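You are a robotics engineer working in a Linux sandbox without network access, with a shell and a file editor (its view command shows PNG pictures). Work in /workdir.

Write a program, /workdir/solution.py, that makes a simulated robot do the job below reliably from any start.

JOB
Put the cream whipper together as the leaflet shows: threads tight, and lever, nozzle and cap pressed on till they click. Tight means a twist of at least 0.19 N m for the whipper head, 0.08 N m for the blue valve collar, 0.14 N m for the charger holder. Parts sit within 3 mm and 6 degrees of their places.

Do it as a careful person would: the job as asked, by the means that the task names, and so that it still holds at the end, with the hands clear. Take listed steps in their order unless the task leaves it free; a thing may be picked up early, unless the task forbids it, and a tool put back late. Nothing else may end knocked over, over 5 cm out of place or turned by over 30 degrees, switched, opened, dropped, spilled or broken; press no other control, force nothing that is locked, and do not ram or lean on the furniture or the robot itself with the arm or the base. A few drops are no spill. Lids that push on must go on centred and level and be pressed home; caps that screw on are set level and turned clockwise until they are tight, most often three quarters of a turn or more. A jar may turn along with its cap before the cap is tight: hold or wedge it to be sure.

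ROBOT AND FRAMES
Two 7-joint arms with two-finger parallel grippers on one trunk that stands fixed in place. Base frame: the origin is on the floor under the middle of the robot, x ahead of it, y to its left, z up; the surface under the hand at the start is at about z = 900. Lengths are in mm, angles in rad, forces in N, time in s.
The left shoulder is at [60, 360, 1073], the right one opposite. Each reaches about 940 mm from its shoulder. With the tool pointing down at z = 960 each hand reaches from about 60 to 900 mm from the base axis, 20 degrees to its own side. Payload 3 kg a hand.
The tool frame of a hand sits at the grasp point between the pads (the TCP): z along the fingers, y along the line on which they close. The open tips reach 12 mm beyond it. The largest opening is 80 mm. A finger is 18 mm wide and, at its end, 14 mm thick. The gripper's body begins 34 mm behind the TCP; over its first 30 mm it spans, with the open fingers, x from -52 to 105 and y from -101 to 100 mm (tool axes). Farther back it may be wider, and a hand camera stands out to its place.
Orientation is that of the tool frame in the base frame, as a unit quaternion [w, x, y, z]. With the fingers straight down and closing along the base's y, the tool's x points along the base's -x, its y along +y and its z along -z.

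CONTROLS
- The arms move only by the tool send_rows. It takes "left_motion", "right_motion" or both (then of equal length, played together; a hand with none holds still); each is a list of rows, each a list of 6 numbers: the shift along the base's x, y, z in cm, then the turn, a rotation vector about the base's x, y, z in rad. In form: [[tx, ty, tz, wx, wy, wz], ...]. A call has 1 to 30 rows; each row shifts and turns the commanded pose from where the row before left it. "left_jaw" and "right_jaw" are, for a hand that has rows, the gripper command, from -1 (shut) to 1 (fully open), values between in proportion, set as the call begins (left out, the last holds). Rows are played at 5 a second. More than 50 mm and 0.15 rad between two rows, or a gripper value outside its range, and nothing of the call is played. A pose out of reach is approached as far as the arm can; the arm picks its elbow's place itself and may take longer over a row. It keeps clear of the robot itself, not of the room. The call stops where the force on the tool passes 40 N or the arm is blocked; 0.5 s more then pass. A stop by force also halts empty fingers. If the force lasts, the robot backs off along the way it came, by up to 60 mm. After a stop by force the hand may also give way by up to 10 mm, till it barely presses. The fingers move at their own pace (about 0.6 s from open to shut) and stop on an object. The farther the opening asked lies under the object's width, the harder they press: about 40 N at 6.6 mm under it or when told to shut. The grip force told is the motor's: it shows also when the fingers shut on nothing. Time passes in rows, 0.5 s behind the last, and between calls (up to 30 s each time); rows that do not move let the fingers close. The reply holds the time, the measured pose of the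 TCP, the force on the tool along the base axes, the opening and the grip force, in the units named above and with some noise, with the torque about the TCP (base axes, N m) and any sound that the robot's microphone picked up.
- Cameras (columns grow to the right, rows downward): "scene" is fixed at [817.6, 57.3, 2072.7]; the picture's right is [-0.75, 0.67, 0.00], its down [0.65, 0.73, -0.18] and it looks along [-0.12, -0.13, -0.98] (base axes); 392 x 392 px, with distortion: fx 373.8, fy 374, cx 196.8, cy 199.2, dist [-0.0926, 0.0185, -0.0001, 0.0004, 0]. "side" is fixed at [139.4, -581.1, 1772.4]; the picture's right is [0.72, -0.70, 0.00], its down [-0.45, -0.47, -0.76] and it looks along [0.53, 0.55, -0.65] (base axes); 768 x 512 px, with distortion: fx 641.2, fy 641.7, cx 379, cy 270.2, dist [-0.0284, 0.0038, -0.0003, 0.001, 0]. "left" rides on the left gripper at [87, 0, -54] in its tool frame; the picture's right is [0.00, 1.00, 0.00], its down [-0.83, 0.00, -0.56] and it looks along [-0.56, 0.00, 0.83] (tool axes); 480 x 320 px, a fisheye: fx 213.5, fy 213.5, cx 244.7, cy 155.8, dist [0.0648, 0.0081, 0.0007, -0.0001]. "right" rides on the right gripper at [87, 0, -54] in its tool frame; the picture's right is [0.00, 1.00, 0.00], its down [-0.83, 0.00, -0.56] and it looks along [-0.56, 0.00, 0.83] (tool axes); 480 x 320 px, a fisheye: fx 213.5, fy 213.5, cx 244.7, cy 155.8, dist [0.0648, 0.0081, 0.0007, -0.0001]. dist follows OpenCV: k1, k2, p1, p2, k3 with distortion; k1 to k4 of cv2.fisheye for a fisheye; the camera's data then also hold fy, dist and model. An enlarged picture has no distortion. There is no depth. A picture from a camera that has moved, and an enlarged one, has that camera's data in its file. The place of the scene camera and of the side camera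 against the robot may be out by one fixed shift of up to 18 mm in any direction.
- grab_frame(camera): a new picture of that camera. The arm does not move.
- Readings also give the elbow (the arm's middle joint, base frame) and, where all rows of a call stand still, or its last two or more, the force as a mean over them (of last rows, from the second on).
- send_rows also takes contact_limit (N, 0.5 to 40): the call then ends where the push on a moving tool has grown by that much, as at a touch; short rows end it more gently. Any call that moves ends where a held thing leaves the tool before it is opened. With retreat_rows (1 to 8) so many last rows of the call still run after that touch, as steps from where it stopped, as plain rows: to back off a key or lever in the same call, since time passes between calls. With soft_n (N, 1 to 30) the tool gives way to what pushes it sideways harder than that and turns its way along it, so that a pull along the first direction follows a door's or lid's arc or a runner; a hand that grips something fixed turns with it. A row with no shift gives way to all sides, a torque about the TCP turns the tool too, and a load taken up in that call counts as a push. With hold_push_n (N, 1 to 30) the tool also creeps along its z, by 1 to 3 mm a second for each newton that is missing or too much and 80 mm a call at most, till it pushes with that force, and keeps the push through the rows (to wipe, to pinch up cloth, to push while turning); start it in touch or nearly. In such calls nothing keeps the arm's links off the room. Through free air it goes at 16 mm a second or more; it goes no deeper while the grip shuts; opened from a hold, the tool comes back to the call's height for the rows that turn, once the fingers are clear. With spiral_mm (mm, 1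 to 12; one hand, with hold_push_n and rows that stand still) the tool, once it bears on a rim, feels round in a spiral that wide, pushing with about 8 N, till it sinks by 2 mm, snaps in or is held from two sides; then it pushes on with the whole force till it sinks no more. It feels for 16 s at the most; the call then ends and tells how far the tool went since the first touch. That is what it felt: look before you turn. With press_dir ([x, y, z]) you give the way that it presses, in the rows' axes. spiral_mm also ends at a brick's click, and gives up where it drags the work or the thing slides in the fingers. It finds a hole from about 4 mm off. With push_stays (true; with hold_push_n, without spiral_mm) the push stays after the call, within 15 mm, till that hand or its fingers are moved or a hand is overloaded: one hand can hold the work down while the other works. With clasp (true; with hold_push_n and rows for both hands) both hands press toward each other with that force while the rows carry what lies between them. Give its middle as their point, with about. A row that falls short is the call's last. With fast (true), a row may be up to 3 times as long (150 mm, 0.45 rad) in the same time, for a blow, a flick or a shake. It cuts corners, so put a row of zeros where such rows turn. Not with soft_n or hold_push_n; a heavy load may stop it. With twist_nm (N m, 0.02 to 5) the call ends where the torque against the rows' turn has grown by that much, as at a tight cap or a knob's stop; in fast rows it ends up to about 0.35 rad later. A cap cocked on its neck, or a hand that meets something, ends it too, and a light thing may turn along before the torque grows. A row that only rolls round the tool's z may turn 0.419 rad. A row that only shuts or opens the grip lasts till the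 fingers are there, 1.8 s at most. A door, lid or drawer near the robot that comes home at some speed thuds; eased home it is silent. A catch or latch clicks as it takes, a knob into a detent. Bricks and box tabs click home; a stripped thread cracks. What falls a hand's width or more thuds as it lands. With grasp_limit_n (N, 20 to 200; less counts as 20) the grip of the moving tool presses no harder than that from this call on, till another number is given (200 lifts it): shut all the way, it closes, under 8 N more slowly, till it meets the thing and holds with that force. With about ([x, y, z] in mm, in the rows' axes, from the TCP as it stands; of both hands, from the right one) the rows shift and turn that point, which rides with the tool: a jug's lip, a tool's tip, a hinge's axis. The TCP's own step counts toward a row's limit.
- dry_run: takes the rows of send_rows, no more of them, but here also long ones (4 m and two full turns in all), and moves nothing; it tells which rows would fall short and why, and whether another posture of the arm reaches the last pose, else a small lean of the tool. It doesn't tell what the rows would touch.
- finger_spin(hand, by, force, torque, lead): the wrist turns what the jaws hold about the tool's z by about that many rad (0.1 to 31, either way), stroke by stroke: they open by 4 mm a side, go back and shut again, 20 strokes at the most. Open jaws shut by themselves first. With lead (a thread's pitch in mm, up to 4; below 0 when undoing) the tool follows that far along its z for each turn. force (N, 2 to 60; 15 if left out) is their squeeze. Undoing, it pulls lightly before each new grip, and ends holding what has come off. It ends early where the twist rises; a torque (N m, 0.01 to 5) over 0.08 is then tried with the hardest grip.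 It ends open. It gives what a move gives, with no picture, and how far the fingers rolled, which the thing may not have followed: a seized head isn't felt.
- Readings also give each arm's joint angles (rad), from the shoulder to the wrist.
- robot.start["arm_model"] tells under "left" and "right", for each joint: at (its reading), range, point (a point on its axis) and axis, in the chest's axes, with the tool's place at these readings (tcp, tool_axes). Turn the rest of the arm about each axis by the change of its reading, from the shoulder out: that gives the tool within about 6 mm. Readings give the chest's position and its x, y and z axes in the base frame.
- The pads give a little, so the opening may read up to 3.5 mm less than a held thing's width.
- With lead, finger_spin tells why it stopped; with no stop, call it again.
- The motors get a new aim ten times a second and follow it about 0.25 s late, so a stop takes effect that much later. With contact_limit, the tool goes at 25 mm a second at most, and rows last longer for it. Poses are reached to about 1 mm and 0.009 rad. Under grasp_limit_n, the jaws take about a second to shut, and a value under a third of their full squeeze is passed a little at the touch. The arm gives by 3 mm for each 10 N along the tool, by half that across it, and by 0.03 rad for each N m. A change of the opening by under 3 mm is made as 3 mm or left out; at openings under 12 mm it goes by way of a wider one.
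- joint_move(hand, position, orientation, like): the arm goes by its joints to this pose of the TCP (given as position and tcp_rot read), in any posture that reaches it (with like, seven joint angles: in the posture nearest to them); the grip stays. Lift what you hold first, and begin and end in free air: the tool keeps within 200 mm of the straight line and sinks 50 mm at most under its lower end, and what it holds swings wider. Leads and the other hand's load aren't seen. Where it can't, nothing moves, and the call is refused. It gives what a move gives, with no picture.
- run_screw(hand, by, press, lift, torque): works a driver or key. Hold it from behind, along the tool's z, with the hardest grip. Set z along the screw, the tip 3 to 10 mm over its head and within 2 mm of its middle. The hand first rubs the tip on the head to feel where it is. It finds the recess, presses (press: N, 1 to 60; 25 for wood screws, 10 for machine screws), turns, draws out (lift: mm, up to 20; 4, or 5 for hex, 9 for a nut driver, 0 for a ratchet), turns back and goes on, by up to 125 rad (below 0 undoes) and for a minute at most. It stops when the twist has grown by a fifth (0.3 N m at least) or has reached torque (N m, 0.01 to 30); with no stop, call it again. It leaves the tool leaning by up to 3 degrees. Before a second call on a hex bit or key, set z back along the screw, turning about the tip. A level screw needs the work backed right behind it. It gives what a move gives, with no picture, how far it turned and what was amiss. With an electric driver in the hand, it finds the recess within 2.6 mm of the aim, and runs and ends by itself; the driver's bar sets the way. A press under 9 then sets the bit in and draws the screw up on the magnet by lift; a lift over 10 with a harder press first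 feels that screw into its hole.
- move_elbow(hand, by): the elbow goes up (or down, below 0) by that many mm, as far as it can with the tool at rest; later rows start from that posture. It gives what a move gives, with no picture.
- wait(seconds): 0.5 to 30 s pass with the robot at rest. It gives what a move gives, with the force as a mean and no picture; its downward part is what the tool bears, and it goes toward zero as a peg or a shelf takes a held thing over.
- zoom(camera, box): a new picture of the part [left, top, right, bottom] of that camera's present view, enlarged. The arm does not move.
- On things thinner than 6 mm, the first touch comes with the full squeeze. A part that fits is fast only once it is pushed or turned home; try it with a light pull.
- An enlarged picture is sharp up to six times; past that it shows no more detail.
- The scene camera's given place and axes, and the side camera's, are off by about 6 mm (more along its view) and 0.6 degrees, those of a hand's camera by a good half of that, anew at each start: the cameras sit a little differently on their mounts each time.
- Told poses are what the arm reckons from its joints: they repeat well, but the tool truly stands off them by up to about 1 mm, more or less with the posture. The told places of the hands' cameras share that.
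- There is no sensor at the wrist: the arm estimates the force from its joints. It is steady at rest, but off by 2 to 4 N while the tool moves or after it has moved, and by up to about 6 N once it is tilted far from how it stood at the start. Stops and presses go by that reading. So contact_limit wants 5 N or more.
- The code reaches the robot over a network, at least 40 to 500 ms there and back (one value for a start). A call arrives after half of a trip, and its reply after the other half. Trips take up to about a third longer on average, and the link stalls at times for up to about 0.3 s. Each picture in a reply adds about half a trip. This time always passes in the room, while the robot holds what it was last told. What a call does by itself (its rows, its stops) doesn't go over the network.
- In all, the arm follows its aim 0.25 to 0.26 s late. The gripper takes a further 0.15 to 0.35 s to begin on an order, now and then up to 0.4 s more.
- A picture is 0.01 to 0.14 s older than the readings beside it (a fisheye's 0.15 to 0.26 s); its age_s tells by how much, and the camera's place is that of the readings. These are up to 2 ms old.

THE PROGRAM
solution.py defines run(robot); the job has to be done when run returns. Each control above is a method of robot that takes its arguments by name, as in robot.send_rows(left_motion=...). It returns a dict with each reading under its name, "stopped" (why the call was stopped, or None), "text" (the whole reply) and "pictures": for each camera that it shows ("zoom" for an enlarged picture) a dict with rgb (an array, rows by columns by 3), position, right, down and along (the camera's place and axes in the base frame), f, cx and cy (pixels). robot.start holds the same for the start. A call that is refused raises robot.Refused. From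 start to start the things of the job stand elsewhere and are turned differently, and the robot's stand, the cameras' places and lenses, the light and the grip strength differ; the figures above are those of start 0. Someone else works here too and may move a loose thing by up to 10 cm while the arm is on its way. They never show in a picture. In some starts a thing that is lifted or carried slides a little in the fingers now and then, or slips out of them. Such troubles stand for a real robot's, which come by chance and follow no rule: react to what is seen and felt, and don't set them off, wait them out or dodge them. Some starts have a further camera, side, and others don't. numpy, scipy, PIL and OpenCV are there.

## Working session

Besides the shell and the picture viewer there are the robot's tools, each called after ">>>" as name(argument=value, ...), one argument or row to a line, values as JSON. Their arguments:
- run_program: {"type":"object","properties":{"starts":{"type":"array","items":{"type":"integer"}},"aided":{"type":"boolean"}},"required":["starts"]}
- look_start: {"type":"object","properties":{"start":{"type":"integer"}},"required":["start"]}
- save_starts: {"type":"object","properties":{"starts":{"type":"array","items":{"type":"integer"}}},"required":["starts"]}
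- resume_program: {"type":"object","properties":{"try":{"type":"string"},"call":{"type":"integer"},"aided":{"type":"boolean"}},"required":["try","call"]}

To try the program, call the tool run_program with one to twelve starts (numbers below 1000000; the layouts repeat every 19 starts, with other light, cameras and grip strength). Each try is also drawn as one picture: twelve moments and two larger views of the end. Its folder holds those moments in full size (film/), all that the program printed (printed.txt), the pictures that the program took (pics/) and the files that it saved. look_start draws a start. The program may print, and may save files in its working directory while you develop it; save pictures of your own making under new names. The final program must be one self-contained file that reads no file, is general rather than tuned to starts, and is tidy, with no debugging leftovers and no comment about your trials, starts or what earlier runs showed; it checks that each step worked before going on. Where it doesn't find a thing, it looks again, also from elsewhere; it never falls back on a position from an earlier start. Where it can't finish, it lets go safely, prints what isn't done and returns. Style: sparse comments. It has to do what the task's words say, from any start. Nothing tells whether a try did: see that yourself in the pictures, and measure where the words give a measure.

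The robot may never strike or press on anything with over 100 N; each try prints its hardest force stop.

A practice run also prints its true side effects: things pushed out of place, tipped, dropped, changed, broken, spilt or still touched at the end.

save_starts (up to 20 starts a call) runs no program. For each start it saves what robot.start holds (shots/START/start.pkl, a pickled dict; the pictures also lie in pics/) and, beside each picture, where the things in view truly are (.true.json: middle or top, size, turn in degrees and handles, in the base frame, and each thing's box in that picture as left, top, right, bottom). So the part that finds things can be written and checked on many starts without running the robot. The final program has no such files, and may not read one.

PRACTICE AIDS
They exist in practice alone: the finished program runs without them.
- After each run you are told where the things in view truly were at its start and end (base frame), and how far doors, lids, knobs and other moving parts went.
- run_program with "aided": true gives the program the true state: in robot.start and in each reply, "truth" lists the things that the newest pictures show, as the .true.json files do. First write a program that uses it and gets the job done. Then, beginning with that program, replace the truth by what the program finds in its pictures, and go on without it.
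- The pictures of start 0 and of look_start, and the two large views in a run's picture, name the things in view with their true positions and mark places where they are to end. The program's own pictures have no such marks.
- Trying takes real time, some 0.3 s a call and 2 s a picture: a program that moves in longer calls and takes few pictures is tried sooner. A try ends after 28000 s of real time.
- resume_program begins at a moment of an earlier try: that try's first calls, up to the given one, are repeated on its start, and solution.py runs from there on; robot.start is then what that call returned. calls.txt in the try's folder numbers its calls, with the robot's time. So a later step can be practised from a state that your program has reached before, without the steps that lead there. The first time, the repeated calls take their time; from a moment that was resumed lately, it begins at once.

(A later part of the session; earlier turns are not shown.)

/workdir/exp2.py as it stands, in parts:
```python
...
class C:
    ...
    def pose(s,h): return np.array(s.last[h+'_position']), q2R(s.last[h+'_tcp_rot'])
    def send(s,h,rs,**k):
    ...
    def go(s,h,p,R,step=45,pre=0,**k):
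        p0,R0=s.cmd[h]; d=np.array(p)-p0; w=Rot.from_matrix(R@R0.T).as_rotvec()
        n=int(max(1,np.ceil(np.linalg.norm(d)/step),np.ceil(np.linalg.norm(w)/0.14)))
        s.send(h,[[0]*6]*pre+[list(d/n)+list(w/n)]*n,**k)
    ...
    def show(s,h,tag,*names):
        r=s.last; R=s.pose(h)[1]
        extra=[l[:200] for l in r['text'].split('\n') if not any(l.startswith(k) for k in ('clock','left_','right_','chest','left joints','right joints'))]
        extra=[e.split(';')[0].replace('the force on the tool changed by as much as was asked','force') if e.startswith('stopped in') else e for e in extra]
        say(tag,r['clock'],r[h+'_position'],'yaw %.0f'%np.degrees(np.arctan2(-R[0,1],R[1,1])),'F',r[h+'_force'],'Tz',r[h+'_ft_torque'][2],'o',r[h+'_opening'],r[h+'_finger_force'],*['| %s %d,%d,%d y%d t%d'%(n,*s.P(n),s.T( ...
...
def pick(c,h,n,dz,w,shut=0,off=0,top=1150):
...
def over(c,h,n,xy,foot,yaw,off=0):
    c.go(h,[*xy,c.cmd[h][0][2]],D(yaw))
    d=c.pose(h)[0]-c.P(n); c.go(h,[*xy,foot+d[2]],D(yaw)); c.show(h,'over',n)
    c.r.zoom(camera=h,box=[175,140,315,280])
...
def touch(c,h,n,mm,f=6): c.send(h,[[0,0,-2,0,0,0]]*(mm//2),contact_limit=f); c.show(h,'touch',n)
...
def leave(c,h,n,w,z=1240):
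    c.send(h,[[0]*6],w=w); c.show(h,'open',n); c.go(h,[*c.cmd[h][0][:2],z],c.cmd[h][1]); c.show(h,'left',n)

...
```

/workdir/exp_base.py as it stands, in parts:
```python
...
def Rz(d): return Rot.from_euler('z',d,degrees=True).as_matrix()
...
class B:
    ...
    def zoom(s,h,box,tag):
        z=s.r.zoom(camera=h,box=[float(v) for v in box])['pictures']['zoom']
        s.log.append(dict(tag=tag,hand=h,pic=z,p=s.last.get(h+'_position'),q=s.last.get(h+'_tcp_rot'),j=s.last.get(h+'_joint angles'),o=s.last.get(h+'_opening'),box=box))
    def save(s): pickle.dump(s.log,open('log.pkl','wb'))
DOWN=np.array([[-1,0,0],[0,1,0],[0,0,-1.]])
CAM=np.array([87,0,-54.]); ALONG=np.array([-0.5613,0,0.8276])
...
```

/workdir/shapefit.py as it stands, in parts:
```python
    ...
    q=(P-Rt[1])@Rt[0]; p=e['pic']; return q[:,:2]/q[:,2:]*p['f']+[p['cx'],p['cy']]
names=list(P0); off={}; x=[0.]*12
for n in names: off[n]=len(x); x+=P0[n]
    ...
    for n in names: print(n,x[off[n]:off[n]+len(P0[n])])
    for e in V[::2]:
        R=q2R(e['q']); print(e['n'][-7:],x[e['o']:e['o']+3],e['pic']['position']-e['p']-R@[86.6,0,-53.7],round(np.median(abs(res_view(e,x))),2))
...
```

```bash
cd /workdir
for hyp in cam tcp; do sed -e 's/sig\[V\[0\]\[.o.\]:\]=0.1/sig[V[0]["o"]:]=0.02/' -e 's/for e in V\[::2\]:/print([round(float(np.median(abs(res_view(e,x)))),1) for e in V])\n    for e in []:/' shapefit.py > tmp/sf_$hyp.py; done
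sed -i "s/^names=list(P0)/for e in L:\n    p=e['pic']; R=np.c_[p['right'],p['down'],p['along']]; p['position']=np.array(e['p'])+R@[0,-41.69,-93.52]\nnames=list(P0)/" tmp/sf_tcp.py
for hyp in cam tcp; do PYTHONPATH=. python3 tmp/sf_$hyp.py | tail -12; done
```

```text
Traceback (most recent call last):
  File "/workdir/tmp/sf_cam.py", line 2, in <module>
    import cv2
ModuleNotFoundError: No module named 'cv2'
Traceback (most recent call last):
  File "/workdir/tmp/sf_tcp.py", line 2, in <module>
    import cv2
ModuleNotFoundError: No module named 'cv2'
```

```bash
cd /workdir; for hyp in cam tcp; do PYTHONPATH=.:$PYTHONPATH python3 tmp/sf_$hyp.py | tail -12; done
```

```text
5 0.5021337165089667 [ 1.181  1.984 -6.035 -0.38  -0.163 -0.28  -1.081 -2.602 -3.553 -0.512  0.692  0.111]
red gasket [16.2  16.23  8.29 21.69 11.05]
brass valve [10.13  8.69  6.14 12.19 23.69  4.59 26.07]
blue valve collar [12.54 26.06  9.89 27.8   5.53 36.86  4.53 38.67]
whipper head [29.59 23.45 26.51 26.28  8.92 15.86  7.3  37.94  9.76 15.52  7.33  2.92 17.89 33.48  1.39 36.42]
blue lever [ 6.54 12.04  5.6  15.92  4.69  6.99  7.79 40.09 43.74  3.92]
white nozzle [ 9.78 11.93  8.88 24.08  5.54 44.11]
red nozzle cap [ 9.57 12.52  6.01 15.88]
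charger holder [13.17 13.4  65.26 12.21 70.1   7.35 71.88]
cream charger [11.95 11.36  6.9  13.07  8.99 21.61 57.98  6.99 64.04  3.01 64.76]
whipper bottle [ 30.14 107.82  28.36 115.39  23.26 121.15  22.2  137.45]
[0.3, 0.6, 0.7, 0.5, 0.5, 0.5, 1.0, 0.3, 0.7, 1.3, 0.3, 1.0, 1.5, 1.2, 0.8, 0.8, 1.3, 0.5, 0.7, 0.2, 0.5, 0.3, 1.5, 0.3, 0.5, 1.4, 0.7, 0.5, 0.6, 0.5, 1.5, 1.3, 0.8, 0.5, 0.5, 0.2, 0.2, 0.2, 0.5, 0.2, 0.7, 0.5, 0.7, 0.5]
5 0.5029554331147172 [ 0.574  1.073 -3.869 -0.246  0.027 -0.569  0.566 -0.838 -3.436 -0.081  0.022  0.611]
red gasket [16.47 16.49  7.71 21.53 10.65]
brass valve [10.05  8.28  6.09 11.95 23.38  4.77 25.68]
blue valve collar [12.51 25.55  9.86 27.41  5.54 36.55  4.51 38.2 ]
whipper head [29.3  23.4  26.77 25.83  9.04 15.93  7.87 37.25  9.67 15.47  7.84  2.9  17.75 33.41  1.56 36.04]
blue lever [ 6.51 12.55  5.59 15.92  4.41  6.94  8.6  40.19 44.07  3.78]
white nozzle [ 9.74 11.81  8.87 23.85  5.49 44.39]
red nozzle cap [ 9.57 12.72  6.06 16.02]
charger holder [13.25 13.44 65.35 12.23 70.22  7.92 72.38]
cream charger [12.08 11.56  6.61 11.82  9.04 22.09 58.41  7.4  63.57  3.57 65.31]
whipper bottle [ 30.28 107.61  28.33 115.54  23.45 121.58  22.1  137.68]
[0.5, 1.2, 0.8, 0.5, 0.5, 0.5, 0.5, 0.3, 0.2, 1.4, 0.5, 1.0, 0.3, 0.5, 0.8, 0.5, 0.7, 0.5, 1.2, 0.5, 0.5, 0.3, 0.7, 0.3, 0.0, 0.8, 1.0, 0.7, 0.8, 1.3, 0.3, 1.4, 0.3, 0.5, 0.5, 0.7, 0.5, 0.5, 1.2, 0.5, 0.8, 0.3, 0.5, 0.5]
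```

```bash
cd /workdir; grep -E " 13[0-9]\.[0-9] s" runs/008_start0/calls.txt; cat exp_base.py exp2.py > solution.py; cat >> solution.py <<'EOF'
def spiral(c,h,n,f=8,mm=3):
    c.send(h,[[0]*6]*3,hold_push_n=f,spiral_mm=mm); c.show(h,'spiral',n)
def run(robot):
    c=C(robot); h='left'
    robot.grab_frame(camera='left'); c.last=robot.wait(seconds=0.5)
    def refresh(): robot.grab_frame(camera=h); c.last=robot.wait(seconds=0.5)
    try:
        c.show(h,'start','valve'); spiral(c,h,'valve'); touch(c,h,'valve',10)
        V=c.pose(h)[0][:2]+[-0.4,0]
        leave(c,h,'valve',24,1180); robot.zoom(camera=h,box=[175,120,315,260]); refresh()
        c.go(h,[640,200,1200],DOWN); refresh()
        pick(c,h,'collar',26,25); over(c,h,'collar',V,1150,60); touch(c,h,'collar',40)
        spiral(c,h,'collar')
        for i in range(2):
            c.last=c.r.finger_spin(hand=h,by=20,force=20,torque=0.12,lead=2); c.cmd[h]=c.pose(h); c.show(h,'spin','collar','head')
        leave(c,h,'collar',36,1190); robot.zoom(camera=h,box=[175,120,315,260])
    except (Drop,Abort): print('aborted')
EOF
```

```text
72 131.1 s send_rows
73 131.2 s zoom
74 134.1 s send_rows
75 135.1 s send_rows
76 135.9 s send_rows
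77 138.2 s send_rows
78 139.7 s send_rows
```

>>> resume_program(
  try="008_start0",
  call=74,
  aided=true,
)

```text
start 0: the program ran to its end; ended at 267 s after 30 calls; force stops 0; side effects: whipper bottle is still touched; picture: runs/009_start0/film.png
truly, at the start (base frame, mm): whipper bottle middle [660.0, 40.0, 1033.0], turned -90.0 degrees; red gasket middle [600.0, 190.0, 969.0], turned -90.0 degrees; brass valve middle [600.0, 310.0, 977.0], turned -90.0 degrees; cream charger middle [745.0, -110.0, 997.0], turned -90.0 degrees; whipper head middle [730.0, 195.0, 982.0], turned -90.0 degrees; blue valve collar middle [730.0, 320.0, 983.0], turned -90.0 degrees; blue lever middle [601.0, -100.0, 972.0], turned -90.0 degrees; charger holder middle [745.0, -200.0, 1000.0], turned -90.0 degrees; white nozzle middle [615.0, -200.0, 986.0], turned -90.0 degrees; red nozzle cap middle [675.0, -280.0, 972.0], turned -90.0 degrees; kitchen scale tare button middle [664.0, 465.0, 919.0], slid to -0.0 (shut 0.0, open 2.0); pastry board middle [685.0, 40.0, 938.0], turned -90.0 degrees; dial middle [890.0, 350.0, 948.0], turned to 0.0 degrees (shut 0.0, open 355.0)
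truly, at the end (base frame, mm): whipper bottle middle [585.0, -1.0, 1033.0], turned -93.0 degrees; brass valve middle [596.0, -12.0, 1125.0], turned -83.0 degrees; cream charger middle [745.0, -110.0, 997.0], turned -90.0 degrees; whipper head middle [585.0, -1.0, 1106.0], turned 134.0 degrees; blue valve collar middle [596.0, -12.0, 1132.0], turned -30.0 degrees; blue lever middle [601.0, -100.0, 972.0], turned -90.0 degrees; charger holder middle [745.0, -200.0, 1000.0], turned -90.0 degrees; white nozzle middle [615.0, -200.0, 986.0], turned -90.0 degrees; red nozzle cap middle [675.0, -280.0, 972.0], turned -90.0 degrees; pastry board middle [685.0, 40.0, 938.0], turned -90.0 degrees; lid middle [960.0, 50.0, 944.0], turned -82.0 degrees; cream cheese tub middle [960.0, 50.0, 923.0], turned -82.0 degrees
truly, parts that move: kitchen scale tare button slides from 0 (shut) to 2 (open) mm: -0 at the start, -0 to -0 on the way, -0 at the end; dial turns from 0 (shut) to 355 (open) degrees: 0 at the start, 0 to 0 on the way, 0 at the end
```

```bash
cd /workdir; ls runs | tail -1; cat runs/009*/log.txt | cut -c1-400
```

```text
009_start0
start 135.4 [590.5, -16.1, 1151.5] yaw 0 F [0.3, 0.2, 1.6] Tz 0.08 o 10.8 39.8 | valve 590,-16,1125 y-90 t0
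spiral 151.7 [597.8, -11.7, 1138.8] yaw 0 F [0.0, -0.8, 1.6] Tz 0.14 o 10.8 40.2 | valve 597,-12,1114 y-82 t9 the left tool went since the first touch: [7.6, 4.7, -12.3] stopped in row 3 (left hand): it sank and bears again, or is held from two sides
touch 153.0 [598.0, -11.7, 1138.6] yaw 0 F [-0.9, -0.7, 1.6] Tz 0.14 o 10.8 40.0 | valve 597,-12,1113 y-82 t9 stopped in row 4 (left hand): force
open 154.1 [598.0, -11.7, 1138.5] yaw 0 F [-0.9, -1.0, 1.3] Tz 0.14 o 23.8 0.1 | valve 596,-12,1112 y-82 t0
left 154.9 [598.0, -12.4, 1179.9] yaw 0 F [-0.9, 0.7, -0.2] Tz 0.08 o 23.8 0.1 | valve 596,-12,1112 y-82 t0
picked 165.9 [729.8, 320.1, 990.0] yaw -0 F [-0.7, -0.4, 0.7] Tz 0.13 o 23.8 39.8 | collar 730,320,964 y-90 t0
over 172.7 [597.7, -12.8, 1175.7] yaw 60 F [-2.5, 1.4, 1.7] Tz 0.0 o 23.8 40.3 | collar 598,-12,1150 y-30 t0
touch 176.8 [597.0, -12.1, 1149.6] yaw 60 F [-2.4, 0.1, 3.3] Tz 0.08 o 23.8 39.9 | collar 597,-12,1124 y-30 t0 stopped in row 16 (left hand): force
spiral 179.4 [596.4, -12.2, 1144.0] yaw 60 F [-1.3, 0.0, 1.2] Tz 0.04 o 23.8 40.3 | collar 596,-12,1118 y-30 t0 the left tool went since the first touch: [-0.5, 0.1, -5.2] stopped in row 3 (left hand): it sank and bears again, or is held from two sides
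spin 252.0 [596.1, -12.5, 1140.1] yaw -75 F [-1.6, 0.1, 1.8] Tz 0.05 o 37.4 0.0 | collar 596,-12,1113 y-30 t0 | head 585,-1,1087 y134 t0 fingers rolled: 18.832 strokes: 8 stopped: the twist at the wrist rose to the torque asked for
spin 264.9 [596.1, -12.0, 1140.0] yaw -76 F [-1.7, 0.8, 1.0] Tz 0.08 o 37.4 0.1 | collar 596,-12,1113 y-30 t0 | head 585,-1,1087 y134 t0 fingers rolled: 0.017 strokes: 2 stopped: the twist at the wrist rose to the torque asked for
open 265.7 [596.1, -12.1, 1140.0] yaw -76 F [-1.5, 0.9, 1.0] Tz 0.07 o 37.4 0.1 | collar 596,-12,1113 y-30 t0
left 266.8 [595.9, -12.4, 1190.0] yaw -76 F [0.3, 0.1, 1.3] Tz 0.04 o 37.4 0.0 | collar 596,-12,1113 y-30 t0
```

```bash
cd /workdir
cat exp_base.py > solution.py; cat >> solution.py <<'EOF'
def run(robot):
    b=B(robot); H=('left','right')
    cmd={h:b.pose(h) for h in H}
    T={}
    def upd(r):
        for t in r['truth']: T[t['name'].split()[-1]]=np.array(t['centre'])
    upd(robot.start)
    def both(goals,**k):
        ds={h:(np.array(p)-cmd[h][0],Rot.from_matrix(R@cmd[h][1].T).as_rotvec()) for h,(p,R) in goals.items()}
        n=int(max(max(1,np.ceil(np.linalg.norm(d)/45),np.ceil(np.linalg.norm(w)/0.14)) for d,w in ds.values()))
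        b.last=robot.send_rows(**{h+'_motion':[list(d/n/10)+list(w/n)]*n+[[0]*6] for h,(d,w) in ds.items()},**k); upd(b.last)
        for h,(p,R) in goals.items(): cmd[h]=(np.array(p,float),R)
        if b.last['stopped'] or 'out of reach' in b.last['text']:
            print(b.last['stopped'],'reach',goals)
            for h in H: cmd[h]=b.pose(h)
    def shot(h,n,half,tag,P=None):
        p,R=b.pose(h); d=R.T@((T[n] if P is None else P)-p)-CAM
        q=np.array([d[1],d@[-0.8276,0,-0.5613],d@ALONG]); r=np.hypot(q[0],q[1]); th=np.arctan2(r,q[2]); uv=q[:2]/max(r,1e-6)*213.5*th*(1+0.0648*th**2)+[244.7,155.8]
        b.zoom(h,[max(0,uv[0]-half),max(0,uv[1]-half),min(480,uv[0]+half),min(320,uv[1]+half)],tag); b.log[-1].update(n=n,true=T[n].copy(),all=dict(T))
    bx,by=T['bottle'][:2]
    both({'left':([bx-35,by+195,1210],DOWN),'right':([bx-35,by-195,1210],DOWN)})
    for h in H:
        b.zoom(h,[95,5,395,205],'survey'); b.log[-1].update(all=dict(T))
    N={'left':'collar','right':'cap'}
    for z,yaws in ((1110,(-60,0,60)),(1030,(60,0,-60))):
        for y in yaws:
            both({h:([*T[N[h]][:2],z],Rz(y)@DOWN) for h in H})
            for h in H:
                shot(h,N[h],40,'cal%d'%z)
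                if y==0: b.zoom(h,[120,190,370,280],'finger')
    for l,r,zl,zr in (('valve','nozzle',1020,1035),('gasket','lever',1015,1015),('head','holder',1035,1065),('head','charger',1085,1060)):
        both({h:([*cmd[h][0][:2],1075],DOWN) for h in H})
        both({'left':([*T[l][:2],1075],DOWN),'right':([*T[r][:2],1075],DOWN)})
        for y in (0,50):
            both({'left':([*T[l][:2],zl],Rz(-y)@DOWN),'right':([*T[r][:2],zr],Rz(y)@DOWN)})
            shot('left',l,60 if l in('head','gasket') else 40,'hover'); shot('right',r,60,'hover')
    both({'left':([bx-35,by+300,1200],DOWN),'right':([bx-35,by-195,1170],DOWN)})
    for y in (0,40):
        both({'right':([bx-30,by-20,1150],Rz(y)@DOWN)}); shot('right','bottle',75,'hover',T['bottle']+[0,0,30])
    b.save()
EOF
```

```text
(no output)
```

>>> run_program(
  starts=[0,1,4,8,10,13,15,17],
  aided=true,
)

```text
start 0: the program ran to its end; ended at 58 s after 62 calls; force stops 0; side effects: none; picture: runs/010_start0/film.png
truly, at the start (base frame, mm): whipper bottle middle [660.0, 40.0, 1033.0], turned -90.0 degrees; red gasket middle [600.0, 190.0, 969.0], turned -90.0 degrees; brass valve middle [600.0, 310.0, 977.0], turned -90.0 degrees; cream charger middle [745.0, -110.0, 997.0], turned -90.0 degrees; whipper head middle [730.0, 195.0, 982.0], turned -90.0 degrees; blue valve collar middle [730.0, 320.0, 983.0], turned -90.0 degrees; blue lever middle [601.0, -100.0, 972.0], turned -90.0 degrees; charger holder middle [745.0, -200.0, 1000.0], turned -90.0 degrees; white nozzle middle [615.0, -200.0, 986.0], turned -90.0 degrees; red nozzle cap middle [675.0, -280.0, 972.0], turned -90.0 degrees; kitchen scale tare button middle [664.0, 465.0, 919.0], slid to -0.0 (shut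 0.0, open 2.0); pastry board middle [685.0, 40.0, 938.0], turned -90.0 degrees; dial middle [890.0, 350.0, 948.0], turned to 0.0 degrees (shut 0.0, open 355.0)
truly, at the end (base frame, mm): whipper bottle middle [660.0, 40.0, 1033.0], turned -90.0 degrees; red gasket middle [600.0, 190.0, 969.0], turned -90.0 degrees; brass valve middle [600.0, 310.0, 977.0], turned -90.0 degrees; cream charger middle [745.0, -110.0, 997.0], turned -90.0 degrees; whipper head middle [730.0, 195.0, 982.0], turned -90.0 degrees; blue valve collar middle [730.0, 320.0, 983.0], turned -90.0 degrees; blue lever middle [601.0, -100.0, 972.0], turned -90.0 degrees; charger holder middle [745.0, -200.0, 1000.0], turned -90.0 degrees; white nozzle middle [615.0, -200.0, 986.0], turned -90.0 degrees; red nozzle cap middle [614.0, -278.0, 972.0], turned -92.0 degrees; pastry board middle [685.0, 40.0, 938.0], turned -90.0 degrees; kitchen scale tare button middle [664.0, 465.0, 919.0], slid to -0.0 (shut 0.0, open 2.0); kitchen scale middle [750.0, 520.0, 909.0], turned -90.0 degrees; dial middle [890.0, 350.0, 948.0], turned to 0.0 degrees (shut 0.0, open 355.0); kitchen timer middle [890.0, 350.0, 917.0], turned -90.0 degrees; lid middle [960.0, 50.0, 944.0], turned -82.0 degrees
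truly, parts that move: kitchen scale tare button slides from 0 (shut) to 2 (open) mm: -0 at the start, -0 to -0 on the way, -0 at the end; dial turns from 0 (shut) to 355 (open) degrees: 0 at the start, 0 to 0 on the way, 0 at the end

start 1: the program ran to its end; ended at 55 s after 62 calls; force stops 0; side effects: none; picture: runs/010_start1/film.png
truly, at the start (base frame, mm): whipper bottle middle [660.0, -60.0, 1033.0], turned -90.0 degrees; red gasket middle [600.0, 90.0, 969.0], turned -90.0 degrees; brass valve middle [600.0, 210.0, 977.0], turned -90.0 degrees; cream charger middle [745.0, -210.0, 997.0], turned -90.0 degrees; whipper head middle [730.0, 95.0, 982.0], turned -90.0 degrees; blue valve collar middle [730.0, 220.0, 983.0], turned -90.0 degrees; blue lever middle [601.0, -200.0, 972.0], turned -90.0 degrees; charger holder middle [745.0, -300.0, 1000.0], turned -90.0 degrees; white nozzle middle [615.0, -300.0, 986.0], turned -90.0 degrees; red nozzle cap middle [675.0, -380.0, 972.0], turned -90.0 degrees; pastry board middle [685.0, -60.0, 938.0], turned -90.0 degrees
truly, at the end (base frame, mm): whipper bottle middle [660.0, -60.0, 1033.0], turned -90.0 degrees; red gasket middle [600.0, 90.0, 969.0], turned -90.0 degrees; brass valve middle [600.0, 210.0, 977.0], turned -90.0 degrees; cream charger middle [745.0, -210.0, 997.0], turned -90.0 degrees; whipper head middle [730.0, 95.0, 982.0], turned -90.0 degrees; blue valve collar middle [730.0, 220.0, 983.0], turned -90.0 degrees; blue lever middle [601.0, -200.0, 972.0], turned -90.0 degrees; charger holder middle [745.0, -300.0, 1000.0], turned -90.0 degrees; white nozzle middle [615.0, -300.0, 986.0], turned -90.0 degrees; red nozzle cap middle [675.0, -380.0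, 972.0], turned -90.0 degrees; pastry board middle [685.0, -60.0, 938.0], turned -90.0 degrees; kitchen scale middle [750.0, 420.0, 909.0], turned -90.0 degrees; dial middle [890.0, 250.0, 948.0], turned to 0.0 degrees (shut 0.0, open 355.0); kitchen timer middle [890.0, 250.0, 917.0], turned -90.0 degrees; lid middle [960.0, -50.0, 944.0], turned -82.0 degrees; cream cheese tub middle [960.0, -50.0, 923.0], turned -82.0 degrees
truly, parts that move: dial turns from 0 (shut) to 355 (open) degrees: 0 at the start, 0 to 0 on the way, 0 at the end; kitchen scale tare button slides from 0 (shut) to 2 (open) mm: -0 at the start, -0 to -0 on the way, -0 at the end

start 4: the program ran to its end; ended at 67 s after 62 calls; force stops 0; side effects: none; picture: runs/010_start4/film.png
truly, at the start (base frame, mm): whipper bottle middle [710.0, -160.0, 1033.0], turned -90.0 degrees; red gasket middle [650.0, -10.0, 969.0], turned -90.0 degrees; brass valve middle [650.0, 110.0, 977.0], turned -90.0 degrees; cream charger middle [795.0, -310.0, 997.0], turned -90.0 degrees; whipper head middle [780.0, -5.0, 982.0], turned -90.0 degrees; blue valve collar middle [780.0, 120.0, 983.0], turned -90.0 degrees; blue lever middle [651.0, -300.0, 972.0], turned -90.0 degrees; charger holder middle [795.0, -400.0, 1000.0], turned -90.0 degrees; white nozzle middle [665.0, -400.0, 986.0], turned -90.0 degrees; red nozzle cap middle [725.0, -480.0, 972.0], turned -90.0 degrees; pastry board middle [735.0, -160.0, 938.0], turned -90.0 degrees
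truly, at the end (base frame, mm): whipper bottle middle [710.0, -160.0, 1033.0], turned -90.0 degrees; red gasket middle [650.0, -10.0, 969.0], turned -90.0 degrees; brass valve middle [650.0, 110.0, 977.0], turned -90.0 degrees; cream charger middle [795.0, -310.0, 997.0], turned -90.0 degrees; whipper head middle [780.0, -5.0, 982.0], turned -90.0 degrees; blue valve collar middle [780.0, 120.0, 983.0], turned -90.0 degrees; blue lever middle [651.0, -300.0, 972.0], turned -90.0 degrees; charger holder middle [795.0, -400.0, 1000.0], turned -90.0 degrees; white nozzle middle [665.0, -400.0, 986.0], turned -90.0 degrees; red nozzle cap middle [725.0, -480.0, 972.0], turned -90.0 degrees; pastry board middle [735.0, -160.0, 938.0], turned -90.0 degrees; kitchen scale tare button middle [714.0, 265.0, 919.0], slid to -0.0 (shut 0.0, open 2.0); kitchen scale middle [800.0, 320.0, 909.0], turned -90.0 degrees; dial middle [940.0, 150.0, 948.0], turned to 0.0 degrees (shut 0.0, open 355.0); kitchen timer middle [940.0, 150.0, 917.0], turned -90.0 degrees; lid middle [1010.0, -150.0, 944.0], turned -82.0 degrees
truly, parts that move: kitchen scale tare button slides from 0 (shut) to 2 (open) mm: -0 at the start, -0 to -0 on the way, -0 at the end; dial turns from 0 (shut) to 355 (open) degrees: 0 at the start, 0 to 0 on the way, 0 at the end
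None reach {'left': ([np.float64(780.0), np.float64(-5.0), 1075], array([[-1.,  0.,  0.],
       [ 0.,  1.,  0.],
       [ 0.,  0., -1.]])), 'right': ([np.float64(795.0), np.float64(-400.0), 1075], array([[-1.,  0.,  0.],
       [ 0.,  1.,  0.],
       [ 0.,  0., -1.]]))}
None reach {'left': ([np.float64(780.0), np.float64(-5.0), 1035], array([[-1.,  0.,  0.],
       [ 0.,  1.,  0.],
       [ 0.,  0., -1.]])), 'right': ([np.float64(795.0), np.float64(-400.0), 1065], array([[-1.,  0.,  0.],
       [ 0.,  1.,  0.],
       [ 0.,  0., -1.]]))}
None reach {'left': ([np.float64(780.0), np.float64(-5.0), 1035], array([[-0.643,  0.766,  0.   ],
       [ 0.766,  0.643,  0.   ],
       [ 0.   ,  0.   , -1.   ]])), 'right': ([np.float64(795.0), np.float64(-400.0), 1065], array([[-0.643, -0.766,  0.   ],
       [-0.766,  0.643,  0.   ],
       [ 0.   ,  0.   , -1.   ]]))}
None reach {'left': ([np.float64(780.0), np.float64(-5.0), 1075], array([[-1.,  0.,  0.],
       [ 0.,  1.,  0.],
       [ 0.,  0., -1.]])), 'right': ([np.float64(795.0), np.float64(-310.0), 1075], array([[-1.,  0.,  0.],
       [ 0.,  1.,  0.],
       [ 0.,  0., -1.]]))}
None reach {'left': ([np.float64(780.0), np.float64(-5.0), 1085], array([[-1.,  0.,  0.],
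       [ 0.,  1.,  0.],
       [ 0.,  0., -1.]])), 'right': ([np.float64(795.0), np.float64(-310.0), 1060], array([[-1.,  0.,  0.],
       [ 0.,  1.,  0.],
       [ 0.,  0., -1.]]))}
None reach {'left': ([np.float64(780.0), np.float64(-5.0), 1085], array([[-0.643,  0.766,  0.   ],
       [ 0.766,  0.643,  0.   ],
       [ 0.   ,  0.   , -1.   ]])), 'right': ([np.float64(795.0), np.float64(-310.0), 1060], array([[-0.643, -0.766,  0.   ],
       [-0.766,  0.643,  0.   ],
       [ 0.   ,  0.   , -1.   ]]))}

start 8: the program ran to its end; ended at 55 s after 62 calls; force stops 0; side effects: none; picture: runs/010_start8/film.png
truly, at the start (base frame, mm): whipper bottle middle [660.0, -160.0, 1033.0], turned -90.0 degrees; red gasket middle [600.0, -10.0, 969.0], turned -90.0 degrees; brass valve middle [600.0, 110.0, 977.0], turned -90.0 degrees; cream charger middle [745.0, -310.0, 997.0], turned -90.0 degrees; whipper head middle [730.0, -5.0, 982.0], turned -90.0 degrees; blue valve collar middle [730.0, 120.0, 983.0], turned -90.0 degrees; blue lever middle [601.0, -300.0, 972.0], turned -90.0 degrees; charger holder middle [745.0, -400.0, 1000.0], turned -90.0 degrees; white nozzle middle [615.0, -400.0, 986.0], turned -90.0 degrees; red nozzle cap middle [675.0, -480.0, 972.0], turned -90.0 degrees
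truly, at the end (base frame, mm): whipper bottle middle [660.0, -160.0, 1033.0], turned -90.0 degrees; red gasket middle [600.0, -10.0, 969.0], turned -90.0 degrees; brass valve middle [600.0, 110.0, 977.0], turned -90.0 degrees; cream charger middle [745.0, -310.0, 997.0], turned -90.0 degrees; whipper head middle [730.0, -5.0, 982.0], turned -90.0 degrees; blue valve collar middle [730.0, 120.0, 983.0], turned -90.0 degrees; blue lever middle [601.0, -300.0, 972.0], turned -90.0 degrees; charger holder middle [745.0, -400.0, 1000.0], turned -90.0 degrees; white nozzle middle [615.0, -400.0, 986.0], turned -90.0 degrees; red nozzle cap middle [675.0, -480.0, 972.0], turned -90.0 degrees; pastry board middle [685.0, -160.0, 938.0], turned -90.0 degrees; kitchen scale middle [750.0, 320.0, 909.0], turned -90.0 degrees; dial middle [890.0, 150.0, 948.0], turned to 0.0 degrees (shut 0.0, open 355.0); kitchen timer middle [890.0, 150.0, 917.0], turned -90.0 degrees; lid middle [960.0, -150.0, 944.0], turned -82.0 degrees; cream cheese tub middle [960.0, -150.0, 923.0], turned -82.0 degrees
truly, parts that move: kitchen scale tare button slides from 0 (shut) to 2 (open) mm: -0 at the start, -0 to -0 on the way, -0 at the end; dial turns from 0 (shut) to 355 (open) degrees: 0 at the start, 0 to 0 on the way, 0 at the end

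start 10: the program ran to its end; ended at 60 s after 62 calls; force stops 0; side effects: none; picture: runs/010_start10/film.png
truly, at the start (base frame, mm): whipper bottle middle [710.0, -10.0, 1033.0], turned -90.0 degrees; red gasket middle [650.0, 140.0, 969.0], turned -90.0 degrees; brass valve middle [650.0, 260.0, 977.0], turned -90.0 degrees; cream charger middle [795.0, -160.0, 997.0], turned -90.0 degrees; whipper head middle [780.0, 145.0, 982.0], turned -90.0 degrees; blue valve collar middle [780.0, 270.0, 983.0], turned -90.0 degrees; blue lever middle [651.0, -150.0, 972.0], turned -90.0 degrees; charger holder middle [795.0, -250.0, 1000.0], turned -90.0 degrees; white nozzle middle [665.0, -250.0, 986.0], turned -90.0 degrees; red nozzle cap middle [725.0, -330.0, 972.0], turned -90.0 degrees
truly, at the end (base frame, mm): whipper bottle middle [710.0, -10.0, 1033.0], turned -90.0 degrees; red gasket middle [650.0, 140.0, 969.0], turned -90.0 degrees; brass valve middle [650.0, 260.0, 977.0], turned -90.0 degrees; cream charger middle [795.0, -160.0, 997.0], turned -90.0 degrees; whipper head middle [780.0, 145.0, 982.0], turned -90.0 degrees; blue valve collar middle [780.0, 270.0, 983.0], turned -90.0 degrees; blue lever middle [651.0, -150.0, 972.0], turned -90.0 degrees; charger holder middle [795.0, -250.0, 1000.0], turned -90.0 degrees; white nozzle middle [665.0, -250.0, 986.0], turned -90.0 degrees; red nozzle cap middle [725.0, -330.0, 972.0], turned -90.0 degrees; pastry board middle [735.0, -10.0, 938.0], turned -90.0 degrees; kitchen scale tare button middle [714.0, 415.0, 919.0], slid to -0.0 (shut 0.0, open 2.0); kitchen scale middle [800.0, 470.0, 909.0], turned -90.0 degrees; dial middle [940.0, 300.0, 948.0], turned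 to 0.0 degrees (shut 0.0, open 355.0); kitchen timer middle [940.0, 300.0, 917.0], turned -90.0 degrees; lid middle [1010.0, 0.0, 944.0], turned -82.0 degrees
truly, parts that move: kitchen scale tare button slides from 0 (shut) to 2 (open) mm: -0 at the start, -0 to -0 on the way, -0 at the end; dial turns from 0 (shut) to 355 (open) degrees: 0 at the start, 0 to 0 on the way, 0 at the end

start 13: the program ran to its end; ended at 53 s after 62 calls; force stops 0; side effects: none; picture: runs/010_start13/film.png
truly, at the start (base frame, mm): whipper bottle middle [710.0, -160.0, 1033.0], turned -90.0 degrees; red gasket middle [650.0, -10.0, 969.0], turned -90.0 degrees; brass valve middle [650.0, 110.0, 977.0], turned -90.0 degrees; cream charger middle [795.0, -310.0, 997.0], turned -90.0 degrees; whipper head middle [780.0, -5.0, 982.0], turned -90.0 degrees; blue valve collar middle [780.0, 120.0, 983.0], turned -90.0 degrees; blue lever middle [651.0, -300.0, 972.0], turned -90.0 degrees; charger holder middle [795.0, -400.0, 1000.0], turned -90.0 degrees; white nozzle middle [665.0, -400.0, 986.0], turned -90.0 degrees; red nozzle cap middle [725.0, -480.0, 972.0], turned -90.0 degrees
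truly, at the end (base frame, mm): whipper bottle middle [710.0, -160.0, 1033.0], turned -90.0 degrees; red gasket middle [650.0, -10.0, 969.0], turned -90.0 degrees; brass valve middle [650.0, 110.0, 977.0], turned -90.0 degrees; cream charger middle [795.0, -310.0, 997.0], turned -90.0 degrees; whipper head middle [780.0, -5.0, 982.0], turned -90.0 degrees; blue valve collar middle [780.0, 120.0, 983.0], turned -90.0 degrees; blue lever middle [651.0, -300.0, 972.0], turned -90.0 degrees; charger holder middle [795.0, -400.0, 1000.0], turned -90.0 degrees; white nozzle middle [665.0, -400.0, 986.0], turned -90.0 degrees; red nozzle cap middle [725.0, -480.0, 972.0], turned -90.0 degrees; pastry board middle [735.0, -160.0, 938.0], turned -90.0 degrees; kitchen scale middle [800.0, 320.0, 909.0], turned -90.0 degrees; dial middle [940.0, 150.0, 948.0], turned to 0.0 degrees (shut 0.0, open 355.0); kitchen timer middle [940.0, 150.0, 917.0], turned -90.0 degrees; lid middle [1010.0, -150.0, 944.0], turned -82.0 degrees; cream cheese tub middle [1010.0, -150.0, 923.0], turned -82.0 degrees
truly, parts that move: kitchen scale tare button slides from 0 (shut) to 2 (open) mm: -0 at the start, -0 to -0 on the way, -0 at the end; dial turns from 0 (shut) to 355 (open) degrees: 0 at the start, 0 to 0 on the way, 0 at the end
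None reach {'left': ([np.float64(780.0), np.float64(-5.0), 1075], array([[-1.,  0.,  0.],
       [ 0.,  1.,  0.],
       [ 0.,  0., -1.]])), 'right': ([np.float64(795.0), np.float64(-400.0), 1075], array([[-1.,  0.,  0.],
       [ 0.,  1.,  0.],
       [ 0.,  0., -1.]]))}
None reach {'left': ([np.float64(780.0), np.float64(-5.0), 1035], array([[-1.,  0.,  0.],
       [ 0.,  1.,  0.],
       [ 0.,  0., -1.]])), 'right': ([np.float64(795.0), np.float64(-400.0), 1065], array([[-1.,  0.,  0.],
       [ 0.,  1.,  0.],
       [ 0.,  0., -1.]]))}
None reach {'left': ([np.float64(780.0), np.float64(-5.0), 1035], array([[-0.643,  0.766,  0.   ],
       [ 0.766,  0.643,  0.   ],
       [ 0.   ,  0.   , -1.   ]])), 'right': ([np.float64(795.0), np.float64(-400.0), 1065], array([[-0.643, -0.766,  0.   ],
       [-0.766,  0.643,  0.   ],
       [ 0.   ,  0.   , -1.   ]]))}
None reach {'left': ([np.float64(780.0), np.float64(-5.0), 1075], array([[-1.,  0.,  0.],
       [ 0.,  1.,  0.],
       [ 0.,  0., -1.]])), 'right': ([np.float64(795.0), np.float64(-310.0), 1075], array([[-1.,  0.,  0.],
       [ 0.,  1.,  0.],
       [ 0.,  0., -1.]]))}
None reach {'left': ([np.float64(780.0), np.float64(-5.0), 1085], array([[-1.,  0.,  0.],
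       [ 0.,  1.,  0.],
       [ 0.,  0., -1.]])), 'right': ([np.float64(795.0), np.float64(-310.0), 1060], array([[-1.,  0.,  0.],
       [ 0.,  1.,  0.],
       [ 0.,  0., -1.]]))}
None reach {'left': ([np.float64(780.0), np.float64(-5.0), 1085], array([[-0.643,  0.766,  0.   ],
       [ 0.766,  0.643,  0.   ],
       [ 0.   ,  0.   , -1.   ]])), 'right': ([np.float64(795.0), np.float64(-310.0), 1060], array([[-0.643, -0.766,  0.   ],
       [-0.766,  0.643,  0.   ],
       [ 0.   ,  0.   , -1.   ]]))}

start 15: the program ran to its end; ended at 64 s after 62 calls; force stops 0; side effects: none; picture: runs/010_start15/film.png
truly, at the start (base frame, mm): whipper bottle middle [660.0, -60.0, 1033.0], turned -90.0 degrees; red gasket middle [600.0, 90.0, 969.0], turned -90.0 degrees; brass valve middle [600.0, 210.0, 977.0], turned -90.0 degrees; cream charger middle [745.0, -210.0, 997.0], turned -90.0 degrees; whipper head middle [730.0, 95.0, 982.0], turned -90.0 degrees; blue valve collar middle [730.0, 220.0, 983.0], turned -90.0 degrees; blue lever middle [601.0, -200.0, 972.0], turned -90.0 degrees; charger holder middle [745.0, -300.0, 1000.0], turned -90.0 degrees; white nozzle middle [615.0, -300.0, 986.0], turned -90.0 degrees; red nozzle cap middle [675.0, -380.0, 972.0], turned -90.0 degrees
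truly, at the end (base frame, mm): whipper bottle middle [660.0, -60.0, 1033.0], turned -90.0 degrees; red gasket middle [600.0, 90.0, 969.0], turned -90.0 degrees; brass valve middle [600.0, 210.0, 977.0], turned -90.0 degrees; cream charger middle [745.0, -210.0, 997.0], turned -90.0 degrees; whipper head middle [730.0, 95.0, 982.0], turned -90.0 degrees; blue valve collar middle [730.0, 220.0, 983.0], turned -90.0 degrees; blue lever middle [601.0, -200.0, 972.0], turned -90.0 degrees; charger holder middle [745.0, -300.0, 1000.0], turned -90.0 degrees; white nozzle middle [615.0, -300.0, 986.0], turned -90.0 degrees; red nozzle cap middle [675.0, -380.0, 972.0], turned -90.0 degrees; pastry board middle [685.0, -60.0, 938.0], turned -90.0 degrees; kitchen scale middle [750.0, 420.0, 909.0], turned -90.0 degrees; dial middle [890.0, 250.0, 948.0], turned to 0.0 degrees (shut 0.0, open 355.0); kitchen timer middle [890.0, 250.0, 917.0], turned -90.0 degrees; lid middle [960.0, -50.0, 944.0], turned -82.0 degrees; cream cheese tub middle [960.0, -50.0, 923.0], turned -82.0 degrees
truly, parts that move: dial turns from 0 (shut) to 355 (open) degrees: 0 at the start, 0 to 0 on the way, 0 at the end; kitchen scale tare button slides from 0 (shut) to 2 (open) mm: -0 at the start, -0 to -0 on the way, -0 at the end

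start 17: the program ran to its end; ended at 64 s after 62 calls; force stops 0; side effects: none; picture: runs/010_start17/film.png
truly, at the start (base frame, mm): whipper bottle middle [660.0, -60.0, 1033.0], turned -90.0 degrees; red gasket middle [600.0, 90.0, 969.0], turned -90.0 degrees; brass valve middle [600.0, 210.0, 977.0], turned -90.0 degrees; cream charger middle [745.0, -210.0, 997.0], turned -90.0 degrees; whipper head middle [730.0, 95.0, 982.0], turned -90.0 degrees; blue valve collar middle [730.0, 220.0, 983.0], turned -90.0 degrees; blue lever middle [601.0, -200.0, 972.0], turned -90.0 degrees; charger holder middle [745.0, -300.0, 1000.0], turned -90.0 degrees; white nozzle middle [615.0, -300.0, 986.0], turned -90.0 degrees; red nozzle cap middle [675.0, -380.0, 972.0], turned -90.0 degrees
truly, at the end (base frame, mm): whipper bottle middle [660.0, -60.0, 1033.0], turned -90.0 degrees; red gasket middle [600.0, 90.0, 969.0], turned -90.0 degrees; brass valve middle [600.0, 210.0, 977.0], turned -90.0 degrees; cream charger middle [745.0, -210.0, 997.0], turned -90.0 degrees; whipper head middle [730.0, 95.0, 982.0], turned -90.0 degrees; blue valve collar middle [780.0, 188.0, 983.0], turned -92.0 degrees; blue lever middle [601.0, -200.0, 972.0], turned -90.0 degrees; charger holder middle [745.0, -300.0, 1000.0], turned -90.0 degrees; white nozzle middle [615.0, -300.0, 986.0], turned -90.0 degrees; red nozzle cap middle [675.0, -380.0, 972.0], turned -90.0 degrees; pastry board middle [685.0, -60.0, 938.0], turned -90.0 degrees; kitchen scale middle [750.0, 420.0, 909.0], turned -90.0 degrees; dial middle [890.0, 250.0, 948.0], turned to 0.0 degrees (shut 0.0, open 355.0); kitchen timer middle [890.0, 250.0, 917.0], turned -90.0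 degrees; lid middle [960.0, -50.0, 944.0], turned -82.0 degrees; cream cheese tub middle [960.0, -50.0, 923.0], turned -82.0 degrees
truly, parts that move: kitchen scale tare button slides from 0 (shut) to 2 (open) mm: -0 at the start, -0 to -0 on the way, -0 at the end; dial turns from 0 (shut) to 355 (open) degrees: 0 at the start, 0 to 0 on the way, 0 at the end
```

```bash
cd /workdir
python3 - <<'EOF'
from base0 import *
import cv2
L=pickle.load(open('runs/010_start8/log.pkl','rb')); M=pickle.load(open('runs/010_start10/log.pkl','rb'))
print([(i,e['tag'],e.get('n','')) for i,e in enumerate(L)])
def tile(es,w=440): return np.hstack([cv2.resize(e['pic']['rgb'][::-1,::-1,::-1],(w,w),interpolation=cv2.INTER_AREA) for e in es])
cv2.imwrite('tmp/m.png',np.vstack([tile([L[0],L[1],M[5]]),tile([L[26],M[32],L[34]])]))
EOF
```

```text
[(0, 'survey', ''), (1, 'survey', ''), (2, 'cal1110', 'collar'), (3, 'cal1110', 'cap'), (4, 'cal1110', 'collar'), (5, 'finger', ''), (6, 'cal1110', 'cap'), (7, 'finger', ''), (8, 'cal1110', 'collar'), (9, 'cal1110', 'cap'), (10, 'cal1030', 'collar'), (11, 'cal1030', 'cap'), (12, 'cal1030', 'collar'), (13, 'finger', ''), (14, 'cal1030', 'cap'), (15, 'finger', ''), (16, 'cal1030', 'collar'), (17, 'cal1030', 'cap'), (18, 'hover', 'valve'), (19, 'hover', 'nozzle'), (20, 'hover', 'valve'), (21, 'hover', 'nozzle'), (22, 'hover', 'gasket'), (23, 'hover', 'lever'), (24, 'hover', 'gasket'), (25, 'hover', 'lever'), (26, 'hover', 'head'), (27, 'hover', 'holder'), (28, 'hover', 'head'), (29, 'hover', 'holder'), (30, 'hover', 'head'), (31, 'hover', 'charger'), (32, 'hover', 'head'), (33, 'hover', 'charger'), (34, 'hover', 'bottle'), (35, 'hover', 'bottle')]
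```

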